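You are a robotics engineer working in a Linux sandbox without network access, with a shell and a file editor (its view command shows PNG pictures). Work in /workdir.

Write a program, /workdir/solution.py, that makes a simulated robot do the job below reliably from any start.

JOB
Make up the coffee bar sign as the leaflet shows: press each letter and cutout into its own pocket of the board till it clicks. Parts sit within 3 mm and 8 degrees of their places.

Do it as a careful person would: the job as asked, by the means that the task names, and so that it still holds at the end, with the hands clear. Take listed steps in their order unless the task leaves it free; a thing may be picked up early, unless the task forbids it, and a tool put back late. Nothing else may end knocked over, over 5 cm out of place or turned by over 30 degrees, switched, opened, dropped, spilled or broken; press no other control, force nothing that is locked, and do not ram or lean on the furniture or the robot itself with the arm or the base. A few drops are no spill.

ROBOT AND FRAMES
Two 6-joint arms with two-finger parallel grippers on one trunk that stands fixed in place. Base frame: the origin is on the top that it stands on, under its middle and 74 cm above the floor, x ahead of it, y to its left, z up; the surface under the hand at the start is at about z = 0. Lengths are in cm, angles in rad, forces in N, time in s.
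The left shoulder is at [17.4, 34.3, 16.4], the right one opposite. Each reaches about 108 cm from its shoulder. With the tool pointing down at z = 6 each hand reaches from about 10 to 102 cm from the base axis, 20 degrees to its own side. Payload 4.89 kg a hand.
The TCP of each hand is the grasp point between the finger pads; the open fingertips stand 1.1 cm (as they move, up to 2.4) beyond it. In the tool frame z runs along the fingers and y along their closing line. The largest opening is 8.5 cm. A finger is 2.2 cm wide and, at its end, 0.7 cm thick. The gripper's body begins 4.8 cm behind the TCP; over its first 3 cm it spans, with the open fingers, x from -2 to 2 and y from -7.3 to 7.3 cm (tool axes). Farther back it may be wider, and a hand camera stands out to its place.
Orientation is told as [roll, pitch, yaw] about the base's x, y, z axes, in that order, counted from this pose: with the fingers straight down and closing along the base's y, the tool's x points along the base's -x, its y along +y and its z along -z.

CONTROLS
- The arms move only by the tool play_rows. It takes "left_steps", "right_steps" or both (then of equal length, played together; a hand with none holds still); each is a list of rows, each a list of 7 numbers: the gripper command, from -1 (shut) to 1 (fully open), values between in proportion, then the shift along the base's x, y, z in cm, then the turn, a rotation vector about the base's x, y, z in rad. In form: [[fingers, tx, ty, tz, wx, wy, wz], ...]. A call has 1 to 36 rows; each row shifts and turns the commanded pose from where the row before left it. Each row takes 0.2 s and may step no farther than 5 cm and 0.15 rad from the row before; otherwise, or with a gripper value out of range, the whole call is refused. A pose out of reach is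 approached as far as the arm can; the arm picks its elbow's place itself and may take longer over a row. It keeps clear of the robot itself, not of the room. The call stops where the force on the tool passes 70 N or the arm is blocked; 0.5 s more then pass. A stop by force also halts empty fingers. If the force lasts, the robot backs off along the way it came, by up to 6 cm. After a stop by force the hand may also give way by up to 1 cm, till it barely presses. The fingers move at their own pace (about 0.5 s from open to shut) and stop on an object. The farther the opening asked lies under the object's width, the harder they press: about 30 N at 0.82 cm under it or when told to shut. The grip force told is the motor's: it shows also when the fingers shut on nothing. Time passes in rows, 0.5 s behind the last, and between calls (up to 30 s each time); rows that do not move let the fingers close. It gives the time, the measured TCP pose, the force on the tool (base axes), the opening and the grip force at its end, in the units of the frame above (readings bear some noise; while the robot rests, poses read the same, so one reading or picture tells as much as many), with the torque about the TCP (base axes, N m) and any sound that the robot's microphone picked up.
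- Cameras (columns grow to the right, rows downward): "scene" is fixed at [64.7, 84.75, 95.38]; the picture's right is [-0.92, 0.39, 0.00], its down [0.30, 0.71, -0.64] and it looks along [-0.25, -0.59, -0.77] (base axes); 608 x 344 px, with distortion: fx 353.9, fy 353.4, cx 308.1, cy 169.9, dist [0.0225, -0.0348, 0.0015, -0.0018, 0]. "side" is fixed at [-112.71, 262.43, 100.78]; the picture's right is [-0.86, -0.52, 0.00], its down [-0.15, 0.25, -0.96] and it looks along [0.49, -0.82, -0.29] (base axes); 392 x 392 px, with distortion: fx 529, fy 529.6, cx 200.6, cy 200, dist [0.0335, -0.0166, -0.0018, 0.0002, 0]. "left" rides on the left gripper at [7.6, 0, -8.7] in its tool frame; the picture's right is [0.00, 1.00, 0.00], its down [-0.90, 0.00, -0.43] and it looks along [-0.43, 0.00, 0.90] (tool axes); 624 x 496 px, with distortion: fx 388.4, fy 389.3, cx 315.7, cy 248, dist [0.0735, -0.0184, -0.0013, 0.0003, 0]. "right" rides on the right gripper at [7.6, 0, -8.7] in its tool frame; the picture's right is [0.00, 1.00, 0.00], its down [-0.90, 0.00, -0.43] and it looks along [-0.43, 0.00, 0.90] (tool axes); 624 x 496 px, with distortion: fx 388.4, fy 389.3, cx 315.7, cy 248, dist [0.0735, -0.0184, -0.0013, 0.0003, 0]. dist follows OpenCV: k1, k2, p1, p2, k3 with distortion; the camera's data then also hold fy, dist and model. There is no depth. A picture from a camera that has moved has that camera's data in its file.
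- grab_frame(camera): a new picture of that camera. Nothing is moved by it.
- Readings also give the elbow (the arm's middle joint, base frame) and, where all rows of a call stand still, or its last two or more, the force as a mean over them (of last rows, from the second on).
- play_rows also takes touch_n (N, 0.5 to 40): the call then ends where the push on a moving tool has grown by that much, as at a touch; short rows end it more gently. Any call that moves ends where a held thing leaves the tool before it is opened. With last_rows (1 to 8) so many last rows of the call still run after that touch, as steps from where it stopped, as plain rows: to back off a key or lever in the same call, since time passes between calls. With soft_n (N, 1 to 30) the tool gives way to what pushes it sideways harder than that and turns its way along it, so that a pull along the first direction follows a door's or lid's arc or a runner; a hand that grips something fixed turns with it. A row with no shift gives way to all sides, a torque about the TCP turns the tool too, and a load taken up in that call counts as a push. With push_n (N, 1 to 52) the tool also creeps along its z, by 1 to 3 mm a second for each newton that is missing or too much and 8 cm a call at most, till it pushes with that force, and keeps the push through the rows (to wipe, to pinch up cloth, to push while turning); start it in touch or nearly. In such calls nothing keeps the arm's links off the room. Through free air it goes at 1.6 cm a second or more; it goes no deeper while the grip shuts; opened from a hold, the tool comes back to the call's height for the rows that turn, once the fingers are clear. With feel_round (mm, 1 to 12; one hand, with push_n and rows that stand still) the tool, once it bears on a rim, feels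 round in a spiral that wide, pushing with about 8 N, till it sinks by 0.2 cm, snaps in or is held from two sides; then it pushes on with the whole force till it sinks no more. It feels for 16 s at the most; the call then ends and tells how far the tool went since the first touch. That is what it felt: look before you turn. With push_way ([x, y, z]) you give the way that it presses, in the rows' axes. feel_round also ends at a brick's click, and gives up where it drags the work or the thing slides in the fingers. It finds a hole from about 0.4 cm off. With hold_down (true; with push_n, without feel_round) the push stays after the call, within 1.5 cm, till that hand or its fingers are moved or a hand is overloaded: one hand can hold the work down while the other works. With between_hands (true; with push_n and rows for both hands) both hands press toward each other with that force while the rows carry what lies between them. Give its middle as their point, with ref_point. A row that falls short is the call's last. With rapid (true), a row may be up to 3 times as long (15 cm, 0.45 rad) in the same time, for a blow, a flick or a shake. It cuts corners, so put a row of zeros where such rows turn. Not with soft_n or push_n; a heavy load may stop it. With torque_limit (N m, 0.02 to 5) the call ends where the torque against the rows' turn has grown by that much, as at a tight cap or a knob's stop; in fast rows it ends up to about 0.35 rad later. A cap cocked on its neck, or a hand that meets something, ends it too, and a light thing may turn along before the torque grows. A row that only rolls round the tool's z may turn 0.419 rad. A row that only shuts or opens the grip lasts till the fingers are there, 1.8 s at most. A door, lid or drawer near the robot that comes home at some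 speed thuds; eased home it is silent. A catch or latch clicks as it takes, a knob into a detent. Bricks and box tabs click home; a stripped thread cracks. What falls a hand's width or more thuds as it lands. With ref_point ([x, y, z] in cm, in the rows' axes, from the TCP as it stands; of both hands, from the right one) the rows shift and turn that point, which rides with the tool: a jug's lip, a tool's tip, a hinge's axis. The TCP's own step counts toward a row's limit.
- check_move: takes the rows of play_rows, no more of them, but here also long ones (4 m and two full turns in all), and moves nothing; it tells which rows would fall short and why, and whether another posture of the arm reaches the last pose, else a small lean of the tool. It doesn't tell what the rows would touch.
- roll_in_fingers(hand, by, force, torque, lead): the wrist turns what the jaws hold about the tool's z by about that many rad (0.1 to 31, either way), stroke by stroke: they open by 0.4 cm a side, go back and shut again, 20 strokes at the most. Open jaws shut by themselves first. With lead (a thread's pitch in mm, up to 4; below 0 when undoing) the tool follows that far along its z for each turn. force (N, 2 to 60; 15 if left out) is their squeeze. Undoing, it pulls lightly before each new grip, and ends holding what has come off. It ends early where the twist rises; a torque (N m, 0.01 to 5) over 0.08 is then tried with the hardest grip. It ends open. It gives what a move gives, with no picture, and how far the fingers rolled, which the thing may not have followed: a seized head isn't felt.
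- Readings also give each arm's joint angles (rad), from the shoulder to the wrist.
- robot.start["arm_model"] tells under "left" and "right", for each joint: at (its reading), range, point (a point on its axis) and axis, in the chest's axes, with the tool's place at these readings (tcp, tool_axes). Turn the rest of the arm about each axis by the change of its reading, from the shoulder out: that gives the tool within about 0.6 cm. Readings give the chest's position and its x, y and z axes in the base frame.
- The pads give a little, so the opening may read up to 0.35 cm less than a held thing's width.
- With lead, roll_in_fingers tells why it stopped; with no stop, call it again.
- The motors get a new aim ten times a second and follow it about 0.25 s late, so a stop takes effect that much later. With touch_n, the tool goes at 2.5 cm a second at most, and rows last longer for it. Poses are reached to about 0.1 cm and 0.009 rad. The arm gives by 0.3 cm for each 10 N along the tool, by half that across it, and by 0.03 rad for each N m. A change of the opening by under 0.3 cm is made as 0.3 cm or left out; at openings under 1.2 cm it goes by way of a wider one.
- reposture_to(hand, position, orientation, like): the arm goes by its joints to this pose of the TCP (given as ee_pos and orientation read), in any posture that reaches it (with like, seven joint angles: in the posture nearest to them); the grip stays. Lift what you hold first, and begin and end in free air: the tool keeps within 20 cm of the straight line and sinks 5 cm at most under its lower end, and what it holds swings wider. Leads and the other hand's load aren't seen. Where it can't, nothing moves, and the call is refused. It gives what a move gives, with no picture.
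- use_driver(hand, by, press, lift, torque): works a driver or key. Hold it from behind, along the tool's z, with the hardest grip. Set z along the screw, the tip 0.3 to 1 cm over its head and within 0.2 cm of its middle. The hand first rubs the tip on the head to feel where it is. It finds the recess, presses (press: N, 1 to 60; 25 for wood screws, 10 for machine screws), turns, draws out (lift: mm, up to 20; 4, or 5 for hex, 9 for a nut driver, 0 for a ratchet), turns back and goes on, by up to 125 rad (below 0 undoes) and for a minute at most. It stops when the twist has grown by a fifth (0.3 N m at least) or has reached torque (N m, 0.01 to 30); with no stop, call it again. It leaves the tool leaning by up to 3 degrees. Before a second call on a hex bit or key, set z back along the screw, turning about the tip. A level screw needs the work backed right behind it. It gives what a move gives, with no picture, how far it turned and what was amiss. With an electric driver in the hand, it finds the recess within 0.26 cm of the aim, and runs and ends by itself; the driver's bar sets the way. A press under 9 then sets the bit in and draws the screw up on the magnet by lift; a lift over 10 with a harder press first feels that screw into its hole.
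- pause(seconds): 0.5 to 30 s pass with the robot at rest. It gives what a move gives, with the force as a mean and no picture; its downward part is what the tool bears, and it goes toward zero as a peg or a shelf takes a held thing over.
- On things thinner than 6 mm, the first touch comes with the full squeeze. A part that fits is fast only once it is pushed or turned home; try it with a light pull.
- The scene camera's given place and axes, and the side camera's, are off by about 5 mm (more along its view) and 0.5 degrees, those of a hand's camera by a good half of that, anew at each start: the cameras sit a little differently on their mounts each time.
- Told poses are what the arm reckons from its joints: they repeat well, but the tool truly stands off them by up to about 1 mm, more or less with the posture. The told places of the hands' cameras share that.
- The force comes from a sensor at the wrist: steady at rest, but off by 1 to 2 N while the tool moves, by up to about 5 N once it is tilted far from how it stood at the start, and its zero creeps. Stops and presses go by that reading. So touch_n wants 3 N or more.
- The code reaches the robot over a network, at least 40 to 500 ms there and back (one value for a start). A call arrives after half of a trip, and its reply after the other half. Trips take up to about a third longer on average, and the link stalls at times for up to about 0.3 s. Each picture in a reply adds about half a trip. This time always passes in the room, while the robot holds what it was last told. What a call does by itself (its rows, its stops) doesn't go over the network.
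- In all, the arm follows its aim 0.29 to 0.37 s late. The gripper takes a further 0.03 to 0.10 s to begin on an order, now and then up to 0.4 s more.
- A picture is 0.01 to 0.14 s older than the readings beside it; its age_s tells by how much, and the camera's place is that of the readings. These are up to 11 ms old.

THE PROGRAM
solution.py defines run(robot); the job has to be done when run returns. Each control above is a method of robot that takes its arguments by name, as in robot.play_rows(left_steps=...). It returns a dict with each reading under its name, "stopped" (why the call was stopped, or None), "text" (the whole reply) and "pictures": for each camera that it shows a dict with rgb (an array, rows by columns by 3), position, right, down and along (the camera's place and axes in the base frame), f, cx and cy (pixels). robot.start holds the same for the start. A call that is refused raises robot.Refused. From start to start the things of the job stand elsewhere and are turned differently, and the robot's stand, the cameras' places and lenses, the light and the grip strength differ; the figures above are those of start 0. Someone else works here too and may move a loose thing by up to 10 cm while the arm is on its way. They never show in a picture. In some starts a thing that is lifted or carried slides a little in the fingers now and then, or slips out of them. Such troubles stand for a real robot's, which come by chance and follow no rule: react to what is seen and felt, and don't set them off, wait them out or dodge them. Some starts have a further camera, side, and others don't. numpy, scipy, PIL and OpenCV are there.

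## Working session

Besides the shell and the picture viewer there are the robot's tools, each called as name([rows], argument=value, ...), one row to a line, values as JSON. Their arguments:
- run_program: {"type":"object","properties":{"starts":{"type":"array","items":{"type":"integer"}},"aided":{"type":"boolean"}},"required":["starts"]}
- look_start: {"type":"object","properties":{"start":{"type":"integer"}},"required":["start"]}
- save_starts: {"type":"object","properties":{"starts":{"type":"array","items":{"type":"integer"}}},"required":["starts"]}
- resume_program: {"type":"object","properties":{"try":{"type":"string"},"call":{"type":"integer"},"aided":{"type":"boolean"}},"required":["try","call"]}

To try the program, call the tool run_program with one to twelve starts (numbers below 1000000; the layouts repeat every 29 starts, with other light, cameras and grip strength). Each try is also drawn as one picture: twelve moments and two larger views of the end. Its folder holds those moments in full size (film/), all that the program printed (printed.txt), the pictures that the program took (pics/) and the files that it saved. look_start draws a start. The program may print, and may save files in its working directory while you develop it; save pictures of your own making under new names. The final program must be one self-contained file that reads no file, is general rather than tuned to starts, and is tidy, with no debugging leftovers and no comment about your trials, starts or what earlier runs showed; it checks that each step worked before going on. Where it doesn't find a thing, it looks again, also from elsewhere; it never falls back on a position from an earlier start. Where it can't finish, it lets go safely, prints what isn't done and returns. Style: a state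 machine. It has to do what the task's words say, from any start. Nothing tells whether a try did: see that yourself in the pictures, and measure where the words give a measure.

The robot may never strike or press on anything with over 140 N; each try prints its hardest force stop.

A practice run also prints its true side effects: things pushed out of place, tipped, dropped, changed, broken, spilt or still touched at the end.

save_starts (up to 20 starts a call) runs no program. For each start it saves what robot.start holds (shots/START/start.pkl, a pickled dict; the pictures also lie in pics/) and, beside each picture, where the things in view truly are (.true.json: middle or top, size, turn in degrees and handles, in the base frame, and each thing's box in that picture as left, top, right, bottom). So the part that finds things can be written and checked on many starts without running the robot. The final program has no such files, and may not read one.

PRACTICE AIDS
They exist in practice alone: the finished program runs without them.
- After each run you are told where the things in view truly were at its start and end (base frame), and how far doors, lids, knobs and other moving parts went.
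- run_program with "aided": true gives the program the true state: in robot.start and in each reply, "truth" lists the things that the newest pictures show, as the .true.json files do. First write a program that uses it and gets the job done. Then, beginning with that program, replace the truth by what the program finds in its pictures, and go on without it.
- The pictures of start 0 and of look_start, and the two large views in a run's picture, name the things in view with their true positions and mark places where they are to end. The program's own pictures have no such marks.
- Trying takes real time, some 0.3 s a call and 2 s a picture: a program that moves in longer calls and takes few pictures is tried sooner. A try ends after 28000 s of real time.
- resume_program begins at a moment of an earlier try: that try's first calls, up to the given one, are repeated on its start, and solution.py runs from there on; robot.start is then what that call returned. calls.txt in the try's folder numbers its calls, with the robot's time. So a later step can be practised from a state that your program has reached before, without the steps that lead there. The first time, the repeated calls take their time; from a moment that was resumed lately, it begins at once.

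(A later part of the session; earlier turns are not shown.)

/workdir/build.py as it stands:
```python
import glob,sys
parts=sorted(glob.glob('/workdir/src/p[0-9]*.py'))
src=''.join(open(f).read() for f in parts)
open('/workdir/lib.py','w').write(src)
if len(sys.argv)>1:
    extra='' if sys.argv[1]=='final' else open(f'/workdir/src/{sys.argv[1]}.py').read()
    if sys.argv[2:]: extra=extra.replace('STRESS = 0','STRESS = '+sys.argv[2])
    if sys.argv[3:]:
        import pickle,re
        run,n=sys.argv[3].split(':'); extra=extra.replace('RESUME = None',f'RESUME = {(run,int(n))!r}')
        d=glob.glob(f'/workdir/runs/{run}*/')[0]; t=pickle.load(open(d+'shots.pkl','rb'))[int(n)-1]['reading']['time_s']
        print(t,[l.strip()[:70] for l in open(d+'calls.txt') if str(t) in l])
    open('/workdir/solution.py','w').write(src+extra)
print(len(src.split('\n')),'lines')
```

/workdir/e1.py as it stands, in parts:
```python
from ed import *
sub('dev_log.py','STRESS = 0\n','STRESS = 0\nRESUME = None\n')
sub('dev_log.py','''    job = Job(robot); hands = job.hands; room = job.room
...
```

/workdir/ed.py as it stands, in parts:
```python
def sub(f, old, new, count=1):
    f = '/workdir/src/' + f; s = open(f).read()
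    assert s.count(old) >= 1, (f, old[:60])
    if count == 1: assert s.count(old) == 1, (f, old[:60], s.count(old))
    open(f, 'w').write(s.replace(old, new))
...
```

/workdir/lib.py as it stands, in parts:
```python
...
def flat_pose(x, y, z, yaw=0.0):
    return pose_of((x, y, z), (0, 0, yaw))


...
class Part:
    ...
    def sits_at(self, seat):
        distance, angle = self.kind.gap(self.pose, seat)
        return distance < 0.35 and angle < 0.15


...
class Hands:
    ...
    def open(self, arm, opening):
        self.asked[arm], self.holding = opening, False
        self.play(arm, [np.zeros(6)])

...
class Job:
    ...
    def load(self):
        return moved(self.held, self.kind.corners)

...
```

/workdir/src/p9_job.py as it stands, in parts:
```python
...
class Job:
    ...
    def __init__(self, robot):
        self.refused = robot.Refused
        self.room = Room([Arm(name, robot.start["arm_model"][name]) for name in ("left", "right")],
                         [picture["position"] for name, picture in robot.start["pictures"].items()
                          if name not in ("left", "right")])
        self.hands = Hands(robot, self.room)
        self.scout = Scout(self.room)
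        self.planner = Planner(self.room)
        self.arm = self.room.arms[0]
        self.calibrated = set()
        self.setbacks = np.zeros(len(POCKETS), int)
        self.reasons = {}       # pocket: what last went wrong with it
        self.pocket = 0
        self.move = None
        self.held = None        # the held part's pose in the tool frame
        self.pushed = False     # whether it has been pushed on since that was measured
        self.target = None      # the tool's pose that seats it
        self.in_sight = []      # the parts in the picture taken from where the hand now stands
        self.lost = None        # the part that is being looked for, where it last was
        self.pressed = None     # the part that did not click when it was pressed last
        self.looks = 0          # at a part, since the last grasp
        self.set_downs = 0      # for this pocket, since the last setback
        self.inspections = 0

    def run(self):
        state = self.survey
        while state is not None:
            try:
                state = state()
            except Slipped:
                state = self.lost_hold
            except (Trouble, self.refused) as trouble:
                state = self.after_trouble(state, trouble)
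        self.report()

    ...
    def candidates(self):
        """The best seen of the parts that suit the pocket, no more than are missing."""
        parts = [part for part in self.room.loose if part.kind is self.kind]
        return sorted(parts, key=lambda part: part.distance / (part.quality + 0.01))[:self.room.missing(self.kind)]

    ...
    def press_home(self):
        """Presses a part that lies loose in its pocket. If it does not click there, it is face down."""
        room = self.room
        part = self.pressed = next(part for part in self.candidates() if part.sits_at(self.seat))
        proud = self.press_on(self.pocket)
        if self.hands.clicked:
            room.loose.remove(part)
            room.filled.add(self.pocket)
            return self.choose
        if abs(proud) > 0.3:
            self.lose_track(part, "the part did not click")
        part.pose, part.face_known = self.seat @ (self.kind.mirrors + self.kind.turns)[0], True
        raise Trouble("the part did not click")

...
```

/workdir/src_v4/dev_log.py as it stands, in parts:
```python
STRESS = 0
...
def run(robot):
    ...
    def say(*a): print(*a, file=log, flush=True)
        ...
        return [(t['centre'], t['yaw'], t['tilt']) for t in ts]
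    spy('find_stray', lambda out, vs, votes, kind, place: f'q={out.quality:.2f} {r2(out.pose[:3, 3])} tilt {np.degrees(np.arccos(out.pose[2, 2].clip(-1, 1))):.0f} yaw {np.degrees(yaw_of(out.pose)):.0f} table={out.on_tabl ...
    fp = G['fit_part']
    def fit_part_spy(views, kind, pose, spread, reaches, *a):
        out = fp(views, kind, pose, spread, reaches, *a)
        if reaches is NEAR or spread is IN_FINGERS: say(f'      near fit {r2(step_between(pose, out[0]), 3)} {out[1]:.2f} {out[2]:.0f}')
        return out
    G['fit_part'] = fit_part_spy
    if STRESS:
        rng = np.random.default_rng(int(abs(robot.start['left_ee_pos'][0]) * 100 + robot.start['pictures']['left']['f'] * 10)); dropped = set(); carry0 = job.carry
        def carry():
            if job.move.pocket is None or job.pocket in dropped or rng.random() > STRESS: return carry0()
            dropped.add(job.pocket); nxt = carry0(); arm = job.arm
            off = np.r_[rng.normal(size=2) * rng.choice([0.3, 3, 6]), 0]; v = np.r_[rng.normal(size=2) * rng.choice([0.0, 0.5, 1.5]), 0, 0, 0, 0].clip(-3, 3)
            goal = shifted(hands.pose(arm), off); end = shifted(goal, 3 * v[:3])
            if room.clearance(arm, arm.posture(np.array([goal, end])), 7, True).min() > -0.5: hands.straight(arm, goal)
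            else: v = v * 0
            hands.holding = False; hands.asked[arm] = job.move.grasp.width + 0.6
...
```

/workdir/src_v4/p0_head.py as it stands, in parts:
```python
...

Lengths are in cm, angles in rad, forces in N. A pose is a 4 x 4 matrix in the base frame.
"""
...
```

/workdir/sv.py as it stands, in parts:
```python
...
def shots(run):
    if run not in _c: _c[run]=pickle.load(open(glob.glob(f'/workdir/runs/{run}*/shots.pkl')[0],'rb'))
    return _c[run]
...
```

run_program(starts=[222,223,224,225,226,227], aided=true)

```text
start 222: the program ran to its end; ended at 1414 s after 729 calls; force stops 0; side effects: none; picture: runs/036_start222/film.png
truly, at the start (base frame, cm): sign board middle [30.7, -4.5, 0.9], turned -90.0 degrees; cream c letter middle [22.2, 17.3, 1.0], turned 68.0 degrees; cream o letter middle [2.1, -9.8, 1.0], turned -23.0 degrees; cream f letter middle [11.7, 12.5, 1.0], turned 104.0 degrees; cream e letter middle [33.6, 25.1, 1.0], turned -6.0 degrees; cream e letter middle [30.1, 32.5, 1.0], turned -68.0 degrees; yellow b letter middle [31.6, -31.1, 1.0], turned 7.0 degrees; yellow a letter middle [47.6, -17.9, 1.0], turned -18.0 degrees; yellow r letter middle [53.3, -40.6, 1.0], turned 117.0 degrees; cup cutout middle [36.8, 16.7, 1.0], turned -86.0 degrees; saucer cutout middle [29.2, 16.5, 0.6], turned 99.0 degrees; steam cutout middle [36.8, -55.5, 1.0], turned -48.0 degrees; steam cutout middle [27.6, -46.3, 1.0], turned 107.0 degrees; steam cutout middle [40.7, 36.0, 1.0], turned 12.0 degrees; bean cutout middle [53.3, 27.0, 1.0], turned -115.0 degrees; bean cutout middle [40.8, -31.4, 1.0], turned 97.0 degrees
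truly, at the end (base frame, cm): sign board middle [30.8, -4.5, 0.9], turned -90.0 degrees; cream c letter middle [38.0, 7.0, 2.3], turned -91.0 degrees; cream o letter middle [38.0, 2.4, 2.3], turned -91.0 degrees; cream f letter middle [37.9, -6.8, 2.3], turned -90.0 degrees; cream f letter middle [38.0, -2.2, 2.3], turned -91.0 degrees; cream e letter middle [37.9, -11.4, 2.3], turned -90.0 degrees; cream e letter middle [37.9, -16.0, 2.3], turned -90.0 degrees; yellow b letter middle [30.4, 7.0, 2.3], turned -90.0 degrees; yellow a letter middle [30.4, 2.4, 2.3], turned -91.0 degrees; yellow r letter middle [30.4, -2.2, 2.3], turned -91.0 degrees; cup cutout middle [24.9, -13.2, 2.3], turned -91.0 degrees; saucer cutout middle [21.6, -12.6, 2.3], turned -90.0 degrees; steam cutout middle [30.7, -15.4, 2.3], turned 90.0 degrees; steam cutout middle [30.7, -12.7, 2.3], turned 89.0 degrees; steam cutout middle [30.7, -10.0, 2.3], turned -91.0 degrees; bean cutout middle [23.5, 5.6, 2.3], turned -90.0 degrees
t=227 #28 F: the part slipped from the fingers
t=361 #43 E: the part slipped from the fingers
t=470 #55 E: the part slipped from the fingers
t=652 #74 A: the part slipped from the fingers
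t=841 #93 saucer: the part slipped from the fingers
t=993 #110 steam: the part slipped from the fingers
t=1112 #122 steam: the part slipped from the fingers
16 of 16 parts are seated.
robot time 1413.7 pictures 156 cpu 112

start 223: the program ran to its end; ended at 1629 s after 881 calls; force stops 0; side effects: none; picture: runs/036_start223/film.png
truly, at the start (base frame, cm): sign board middle [33.2, 6.6, 0.9], turned 90.0 degrees; cream c letter middle [43.8, 32.1, 1.0], turned 165.0 degrees; cream o letter middle [34.1, -35.4, 1.0], turned -168.0 degrees; cream f letter middle [31.0, -27.6, 1.0], turned 84.0 degrees; cream f letter middle [29.0, 37.9, 1.0], turned -121.0 degrees; cream e letter middle [30.4, 46.5, 1.0], turned 66.0 degrees; cream e letter middle [29.6, 29.9, 1.0], turned 55.0 degrees; yellow b letter middle [23.8, -35.3, 1.0], turned -28.0 degrees; yellow a letter middle [44.6, -36.0, 1.0], turned 91.0 degrees; yellow r letter middle [38.4, -24.3, 1.0], turned 126.0 degrees; cup cutout middle [58.5, 29.0, 1.0], turned 167.0 degrees; saucer cutout middle [38.5, 28.5, 0.6], turned 100.0 degrees; steam cutout middle [17.0, -32.6, 1.0], turned 57.0 degrees; steam cutout middle [51.8, 0.8, 1.0], turned -21.0 degrees; steam cutout middle [10.6, 13.5, 1.0], turned -34.0 degrees; bean cutout middle [20.6, 39.4, 1.0], turned -175.0 degrees
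truly, at the end (base frame, cm): sign board middle [33.3, 6.4, 0.9], turned 90.0 degrees; cream c letter middle [26.2, -5.2, 2.3], turned 90.0 degrees; cream o letter middle [26.2, -0.6, 2.3], turned -90.0 degrees; cream f letter middle [26.1, 4.0, 2.3], turned 90.0 degrees; cream f letter middle [26.1, 8.6, 2.3], turned 90.0 degrees; cream e letter middle [26.0, 17.8, 2.3], turned 90.0 degrees; cream e letter middle [26.1, 13.2, 2.3], turned 90.0 degrees; yellow b letter middle [33.8, -5.1, 2.3], turned 90.0 degrees; yellow a letter middle [33.8, -0.5, 2.3], turned 90.0 degrees; yellow r letter middle [33.7, 4.1, 2.3], turned 90.0 degrees; cup cutout middle [39.0, 15.2, 2.3], turned 91.0 degrees; saucer cutout middle [42.3, 14.7, 2.3], turned 90.0 degrees; steam cutout middle [33.2, 17.3, 2.3], turned 90.0 degrees; steam cutout middle [33.3, 11.9, 2.3], turned -89.0 degrees; steam cutout middle [33.2, 14.6, 2.3], turned -89.0 degrees; bean cutout middle [40.6, 2.4, 2.3], turned 90.0 degrees
t=82 #13 C: the part slipped from the fingers
t=275 #36 F: the part slipped from the fingers
t=386 #48 E: the part slipped from the fingers
t=542 #67 E: the part slipped from the fingers
t=689 #85 A: the part did not go into its pocket
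t=762 #93 A: the part slipped from the fingers
t=871 #105 R: the part slipped from the fingers
t=1009 #120 saucer: the part slipped from the fingers
t=1047 #125 saucer: the part slipped from the fingers
t=1157 #137 cup: the part slipped from the fingers
t=1271 #149 steam: the part slipped from the fingers
t=1381 #161 steam: the part slipped from the fingers
16 of 16 parts are seated.
robot time 1628.5 pictures 193 cpu 162

start 224: the program ran to its end; ended at 1762 s after 892 calls; force stops 0; side effects: none; picture: runs/036_start224/film.png
truly, at the start (base frame, cm): sign board middle [29.2, 1.7, 0.9], turned 175.0 degrees; cream c letter middle [22.7, 43.3, 1.0], turned -13.0 degrees; cream o letter middle [16.9, -23.3, 1.0], turned 118.0 degrees; cream f letter middle [26.9, -41.4, 1.0], turned 97.0 degrees; cream f letter middle [24.4, 30.8, 1.0], turned 123.0 degrees; cream e letter middle [49.9, 41.9, 1.0], turned 92.0 degrees; cream e letter middle [41.5, 37.9, 1.0], turned 95.0 degrees; yellow b letter middle [36.4, -33.7, 1.0], turned -165.0 degrees; yellow a letter middle [45.2, -37.8, 1.0], turned 61.0 degrees; yellow r letter middle [29.4, -33.9, 1.0], turned -166.0 degrees; cup cutout middle [37.9, 22.2, 1.0], turned -32.0 degrees; saucer cutout middle [50.1, 29.4, 0.6], turned -60.0 degrees; steam cutout middle [52.9, -21.4, 1.0], turned 71.0 degrees; steam cutout middle [51.8, -28.7, 1.0], turned 113.0 degrees; steam cutout middle [30.3, 17.9, 1.0], turned -148.0 degrees; bean cutout middle [14.9, 34.1, 1.0], turned -23.0 degrees
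truly, at the end (base frame, cm): sign board middle [29.3, 1.7, 0.9], turned 176.0 degrees; cream c letter middle [40.2, -6.4, 2.3], turned 176.0 degrees; cream o letter middle [35.6, -6.0, 2.3], turned 176.0 degrees; cream f letter middle [31.0, -5.7, 2.3], turned 175.0 degrees; cream f letter middle [26.4, -5.3, 2.3], turned 176.0 degrees; cream e letter middle [17.2, -4.6, 2.3], turned 176.0 degrees; cream e letter middle [21.8, -5.0, 2.3], turned 176.0 degrees; yellow b letter middle [40.8, 1.2, 2.3], turned 175.0 degrees; yellow a letter middle [36.2, 1.5, 2.3], turned 175.0 degrees; yellow r letter middle [31.6, 1.9, 2.3], turned 176.0 degrees; cup cutout middle [20.9, 8.1, 2.3], turned 175.0 degrees; saucer cutout middle [21.8, 11.4, 2.3], turned 176.0 degrees; steam cutout middle [23.8, 2.1, 2.3], turned -5.0 degrees; steam cutout middle [21.1, 2.3, 2.3], turned 175.0 degrees; steam cutout middle [18.4, 2.5, 2.3], turned 176.0 degrees; bean cutout middle [33.8, 8.6, 2.3], turned -6.0 degrees
t=116 #15 C: the part slipped from the fingers
t=313 #37 F: the part slipped from the fingers
t=370 #42 F: the part slipped from the fingers
t=501 #56 F: the part slipped from the fingers
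t=612 #68 E: the part slipped from the fingers
t=689 #76 E: the part slipped from the fingers
t=835 #92 B: the part slipped from the fingers
t=956 #104 A: the part slipped from the fingers
t=1063 #116 R: the part slipped from the fingers
t=1243 #135 cup: the part slipped from the fingers
t=1349 #147 steam: the part slipped from the fingers
t=1605 #174 bean: the part slipped from the fingers
16 of 16 parts are seated.
robot time 1761.8 pictures 192 cpu 172

start 225: the program ran to its end; ended at 1040 s after 653 calls; force stops 0; side effects: none; picture: runs/036_start225/film.png
truly, at the start (base frame, cm): sign board middle [30.9, 10.8, 0.9], turned 4.0 degrees; cream c letter middle [18.1, 29.2, 1.0], turned 171.0 degrees; cream o letter middle [42.6, -22.8, 1.0], turned -132.0 degrees; cream f letter middle [41.6, -37.6, 1.0], turned -176.0 degrees; cream f letter middle [30.9, 42.2, 1.0], turned -159.0 degrees; cream e letter middle [58.3, 35.9, 1.0], turned 124.0 degrees; cream e letter middle [34.4, 55.2, 1.0], turned 34.0 degrees; yellow b letter middle [51.0, -14.2, 1.0], turned -67.0 degrees; yellow a letter middle [13.9, -11.9, 1.0], turned 125.0 degrees; yellow r letter middle [42.2, -8.3, 1.0], turned 99.0 degrees; cup cutout middle [39.1, 42.1, 1.0], turned 63.0 degrees; saucer cutout middle [41.5, 33.8, 0.6], turned -113.0 degrees; steam cutout middle [52.8, -6.7, 1.0], turned -12.0 degrees; steam cutout middle [24.6, -22.1, 1.0], turned -161.0 degrees; steam cutout middle [32.1, 36.4, 1.0], turned 99.0 degrees; bean cutout middle [24.7, 33.7, 1.0], turned 76.0 degrees
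truly, at the end (base frame, cm): sign board middle [31.0, 10.7, 0.9], turned 4.0 degrees; cream c letter middle [19.0, 17.0, 2.3], turned 4.0 degrees; cream o letter middle [23.6, 17.4, 2.3], turned -176.0 degrees; cream f letter middle [28.2, 17.7, 2.3], turned 4.0 degrees; cream f letter middle [32.7, 18.0, 2.3], turned 4.0 degrees; cream e letter middle [37.3, 18.4, 2.3], turned 4.0 degrees; cream e letter middle [41.9, 18.7, 2.3], turned 4.0 degrees; yellow b letter middle [19.6, 9.4, 2.3], turned 4.0 degrees; yellow a letter middle [24.1, 9.8, 2.3], turned 5.0 degrees; yellow r letter middle [28.7, 10.1, 2.3], turned 4.0 degrees; cup cutout middle [40.2, 5.6, 2.3], turned 4.0 degrees; saucer cutout middle [39.8, 2.2, 2.3], turned 4.0 degrees; steam cutout middle [36.5, 11.1, 2.3], turned 5.0 degrees; steam cutout middle [41.9, 11.5, 2.3], turned -176.0 degrees; steam cutout middle [39.2, 11.3, 2.3], turned 4.0 degrees; bean cutout middle [27.5, 3.1, 2.3], turned -175.0 degrees
t=121 #19 O: the part slipped from the fingers
t=248 #35 F: the part slipped from the fingers
t=538 #75 saucer: the part slipped from the fingers
t=664 #88 saucer: the part did not click
t=782 #101 cup: the part slipped from the fingers
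t=917 #121 bean: the part slipped from the fingers
16 of 16 parts are seated.
robot time 1040.2 pictures 139 cpu 88

start 226: the program ran to its end; ended at 1106 s after 680 calls; force stops 0; side effects: none; picture: runs/036_start226/film.png
truly, at the start (base frame, cm): sign board middle [35.6, -21.4, 0.9], turned -93.0 degrees; cream c letter middle [14.7, 2.8, 1.0], turned -101.0 degrees; cream o letter middle [38.4, -51.0, 1.0], turned -131.0 degrees; cream f letter middle [16.8, -24.6, 1.0], turned -18.0 degrees; cream f letter middle [25.1, 10.8, 1.0], turned 37.0 degrees; cream e letter middle [47.2, 7.2, 1.0], turned -99.0 degrees; cream e letter middle [33.0, 3.0, 1.0], turned -177.0 degrees; yellow b letter middle [36.1, -68.3, 1.0], turned 11.0 degrees; yellow a letter middle [25.6, -41.8, 1.0], turned 113.0 degrees; yellow r letter middle [18.9, -62.7, 1.0], turned -23.0 degrees; cup cutout middle [45.1, 24.1, 1.0], turned 88.0 degrees; saucer cutout middle [47.4, 15.7, 0.6], turned -29.0 degrees; steam cutout middle [34.9, -59.9, 1.0], turned -48.0 degrees; steam cutout middle [30.8, -48.0, 1.0], turned -34.0 degrees; steam cutout middle [39.5, 5.2, 1.0], turned 176.0 degrees; bean cutout middle [15.7, 19.9, 1.0], turned 15.0 degrees
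truly, at the end (base frame, cm): sign board middle [35.8, -21.4, 0.9], turned -93.0 degrees; cream c letter middle [43.6, -10.3, 2.3], turned -93.0 degrees; cream o letter middle [43.3, -14.9, 2.3], turned -93.0 degrees; cream f letter middle [43.1, -19.5, 2.3], turned -93.0 degrees; cream f letter middle [42.9, -24.1, 2.3], turned -93.0 degrees; cream e letter middle [42.7, -28.7, 2.3], turned -93.0 degrees; cream e letter middle [42.4, -33.3, 2.3], turned -93.0 degrees; yellow b letter middle [36.0, -9.9, 2.3], turned -93.0 degrees; yellow a letter middle [35.7, -14.5, 2.3], turned -92.0 degrees; yellow r letter middle [35.5, -19.1, 2.3], turned -93.0 degrees; cup cutout middle [29.6, -29.9, 2.3], turned -93.0 degrees; saucer cutout middle [26.3, -29.2, 2.3], turned -93.0 degrees; steam cutout middle [35.3, -32.3, 2.3], turned -93.0 degrees; steam cutout middle [35.5, -26.9, 2.3], turned 87.0 degrees; steam cutout middle [35.4, -29.6, 2.3], turned 87.0 degrees; bean cutout middle [28.7, -17.1, 2.3], turned -92.0 degrees
t=160 #24 F: the part slipped from the fingers
t=368 #50 E: the part slipped from the fingers
t=573 #73 R: the part slipped from the fingers
t=735 #92 cup: the part slipped from the fingers
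t=929 #117 steam: the part slipped from the fingers
16 of 16 parts are seated.
robot time 1106.4 pictures 141 cpu 95

start 227: the program ran to its end; ended at 1376 s after 874 calls; force stops 0; side effects: none; picture: runs/036_start227/film.png
truly, at the start (base frame, cm): sign board middle [36.0, 5.0, 0.9], turned -90.0 degrees; cream c letter middle [27.1, 26.2, 1.0], turned 88.0 degrees; cream o letter middle [45.1, -20.5, 1.0], turned -174.0 degrees; cream f letter middle [43.6, -35.0, 1.0], turned 107.0 degrees; cream f letter middle [28.5, 38.8, 1.0], turned 4.0 degrees; cream e letter middle [19.1, 18.2, 1.0], turned 74.0 degrees; cream e letter middle [40.6, 50.3, 1.0], turned 77.0 degrees; yellow b letter middle [27.2, -15.4, 1.0], turned -112.0 degrees; yellow a letter middle [36.9, -19.1, 1.0], turned 1.0 degrees; yellow r letter middle [51.5, -3.9, 1.0], turned -10.0 degrees; cup cutout middle [32.5, 54.2, 1.0], turned 14.0 degrees; saucer cutout middle [52.1, 41.3, 0.6], turned 78.0 degrees; steam cutout middle [32.5, -26.7, 1.0], turned -156.0 degrees; steam cutout middle [19.1, -24.6, 1.0], turned -138.0 degrees; steam cutout middle [32.7, 25.3, 1.0], turned 175.0 degrees; bean cutout middle [18.0, 3.9, 1.0], turned -39.0 degrees
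truly, at the end (base frame, cm): sign board middle [36.2, 5.0, 0.9], turned -90.0 degrees; cream c letter middle [43.4, 16.5, 2.3], turned -90.0 degrees; cream o letter middle [43.4, 11.9, 2.3], turned -90.0 degrees; cream f letter middle [43.4, 2.7, 2.3], turned -90.0 degrees; cream f letter middle [43.4, 7.3, 2.3], turned -90.0 degrees; cream e letter middle [43.4, -1.9, 2.3], turned -90.0 degrees; cream e letter middle [43.4, -6.5, 2.3], turned -90.0 degrees; yellow b letter middle [35.8, 16.5, 2.3], turned -90.0 degrees; yellow a letter middle [35.8, 11.9, 2.3], turned -90.0 degrees; yellow r letter middle [35.8, 7.3, 2.3], turned -90.0 degrees; cup cutout middle [30.4, -3.8, 2.3], turned -91.0 degrees; saucer cutout middle [27.1, -3.2, 2.3], turned -90.0 degrees; steam cutout middle [36.2, -0.5, 2.3], turned -91.0 degrees; steam cutout middle [36.2, -5.9, 2.3], turned -90.0 degrees; steam cutout middle [36.2, -3.2, 2.3], turned 90.0 degrees; bean cutout middle [28.9, 15.0, 2.3], turned -90.0 degrees
t=93 #17 C: the part slipped from the fingers
t=268 #46 F: the part slipped from the fingers
t=384 #61 E: the part slipped from the fingers
t=562 #87 R: the part slipped from the fingers
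t=697 #104 saucer: the part did not click
t=843 #120 cup: the part slipped from the fingers
t=940 #132 steam: the part slipped from the fingers
t=1068 #151 steam: the part slipped from the fingers
t=1200 #167 bean: the part slipped from the fingers
t=1256 #173 bean: the part did not click
16 of 16 parts are seated.
robot time 1375.7 pictures 186 cpu 148
```

```bash
cd /workdir && grep -l "board was not where" runs/*/log.txt; cat > t_mv.py <<'EOF'
import pickle,glob,numpy as np,collections
names=collections.Counter()
for d in sorted(glob.glob('runs/03[3-6]_*')):
    S=pickle.load(open(d+'/shots.pkl','rb')); first=None; seen=[]
    for s in S:
        if not isinstance(s['truth'],list): continue
        for t in s['truth']:
            names[t['name']]+=1
            if 'board' in t['name']:
                first=first if first is not None else np.array(t['centre'])
                if np.linalg.norm(first-t['centre'])>2: print(d,s['n'],'board',first,t['centre']); first=np.array(t['centre'])
    # parts that moved before their turn
    start={}
    for s in S:
        if not isinstance(s['truth'],list): continue
        for t in s['truth']:
            k=t['name'].split(); k=k[1].upper() if 'letter' in k else k[0]
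            if k in ('C','O','B','A','R','cup','saucer'):
                p=np.array(t['centre'])
                if k in start and start[k] is not None and np.linalg.norm(p-start[k])>1: print(d[5:],'#',s['n'],k,'moved',np.linalg.norm(p-start[k]).round(1),'during',s['state'],s['kind']); start[k]=None
                start.setdefault(k,p)
        if s['state']=='take': start[s['kind']]=None
print(list(names))
EOF
python t_mv.py
```

```text
036_start225 # 9 C moved 5.9 during take C
['sign board', 'cream c letter', 'cream o letter', 'cream f letter', 'cream e letter', 'yellow b letter', 'yellow a letter', 'yellow r letter', 'cup cutout', 'saucer cutout', 'steam cutout', 'bean cutout']
```

```bash
cd /workdir && python - <<'EOF'
from ed import *
sub('p9_job.py','''        part = self.pressed = next(part for part in self.candidates() if part.sits_at(self.seat))
''','''        part = self.pressed = next(part for part in room.loose if part.kind is self.kind and part.sits_at(self.seat))
''')
sub('dev_log.py','''    if STRESS:
''','''    if STRESS < 0:
        done = set(); carry1 = job.carry
        def carry():
            if job.pocket in (1, 7, 12) and job.pocket not in done:
                done.add(job.pocket); room.board = room.board @ flat_pose(*{1: (6, -5, 0, .15), 7: (-1.2, 0.8, 0, 0), 12: (0, 4, 0, 0)}[job.pocket]); say('BOARD SHIFT')
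            return carry1()
        job.carry = carry
    if STRESS > 0:
''')
EOF
python build.py dev_log -1
```

```text
2239 lines
```

run_program(starts=[228], aided=true)

```text
start 228: the program ran to its end; ended at 1109 s after 618 calls; force stops 0; side effects: none; picture: runs/037_start228/film.png
truly, at the start (base frame, cm): sign board middle [38.9, -0.7, 0.9], turned -94.0 degrees; cream c letter middle [32.6, 21.8, 1.0], turned -67.0 degrees; cream o letter middle [52.4, -31.7, 1.0], turned -157.0 degrees; cream f letter middle [32.3, -28.5, 1.0], turned 77.0 degrees; cream f letter middle [20.5, 11.7, 1.0], turned 61.0 degrees; cream e letter middle [15.2, 31.8, 1.0], turned -178.0 degrees; cream e letter middle [40.7, 35.6, 1.0], turned -71.0 degrees; yellow b letter middle [36.3, -44.1, 1.0], turned -152.0 degrees; yellow a letter middle [31.6, -21.5, 1.0], turned -43.0 degrees; yellow r letter middle [18.0, -14.7, 1.0], turned -32.0 degrees; cup cutout middle [51.0, 24.3, 1.0], turned -87.0 degrees; saucer cutout middle [41.4, 24.8, 0.6], turned 55.0 degrees; steam cutout middle [4.3, -12.5, 1.0], turned -5.0 degrees; steam cutout middle [13.4, -26.4, 1.0], turned -23.0 degrees; steam cutout middle [33.0, 31.9, 1.0], turned -50.0 degrees; bean cutout middle [16.2, 0.8, 1.0], turned -45.0 degrees
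truly, at the end (base frame, cm): sign board middle [39.1, -0.7, 0.9], turned -94.0 degrees; cream c letter middle [47.0, 10.2, 2.3], turned -94.0 degrees; cream o letter middle [46.7, 5.7, 2.3], turned -94.0 degrees; cream f letter middle [46.1, -3.5, 2.3], turned -95.0 degrees; cream f letter middle [46.4, 1.1, 2.3], turned -94.0 degrees; cream e letter middle [45.4, -12.7, 2.3], turned -94.0 degrees; cream e letter middle [45.7, -8.1, 2.3], turned -94.0 degrees; yellow b letter middle [39.5, 10.8, 2.3], turned -94.0 degrees; yellow a letter middle [39.1, 6.2, 2.3], turned -94.0 degrees; yellow r letter middle [38.8, 1.6, 2.3], turned -94.0 degrees; cup cutout middle [32.6, -9.1, 2.3], turned -94.0 degrees; saucer cutout middle [29.4, -8.2, 2.3], turned -94.0 degrees; steam cutout middle [38.7, -6.2, 2.3], turned -94.0 degrees; steam cutout middle [38.3, -11.6, 2.3], turned -94.0 degrees; steam cutout middle [38.5, -8.9, 2.3], turned -94.0 degrees; bean cutout middle [32.1, 3.8, 2.3], turned -93.0 degrees
t=89 #15 O: the pocket could not be made out
t=115 #20 O: the board was not where it had been
t=149 #25 O: the part could not be made out
t=185 #30 O: the part slipped from the fingers
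t=478 #68 A: the pocket could not be made out
t=640 #87 saucer: the part did not click
t=897 #116 steam: the pocket could not be made out
t=930 #121 steam: the board was not where it had been
16 of 16 parts are seated.
robot time 1108.5 pictures 146 cpu 50
```

```bash
cd /workdir && python - <<'EOF'
from ed import *
sub('p0_head.py','''Lengths are in cm, angles''','''The hand cameras find the board, the leaflet and the parts by their outlines. Pocket by pocket, in the
leaflet's order, a part is fetched, turned face up if need be, measured against the board and pressed in
till it is heard to click. The state machine is the class Job at the end.

Lengths are in cm, angles''')
sub('p9_job.py','''        self.refused = robot.Refused
''','''        self.failures = (Trouble, robot.Refused, ValueError, cv2.error)     # the last two: nothing could be worked out
''')
sub('p9_job.py','except (Trouble, self.refused) as trouble:','except self.failures as trouble:')
EOF
python build.py final; python unused.py; awk 'length>120{print FILENAME": "FNR": "length}' solution.py; grep -n -i "start\b\|trial\|debug\|todo\|print(" solution.py | grep "#\|\"\"\"\|print(" | cut -c1-160; rm -rf src_v5; cp -r src src_v5; md5sum solution.py
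```

```text
2243 lines
605:        """Postures that lead freely from start to goal when passed straight, or None."""
2237:                print(f"Not done: the {kind.name} of pocket {i + 1}; {self.reasons.get(i, 'its turn never came')}.")
2238:        print(f"{len(self.room.filled)} of {len(POCKETS)} parts are seated.")
9aae9eeceb555bb3670baf2984aab924  solution.py
```

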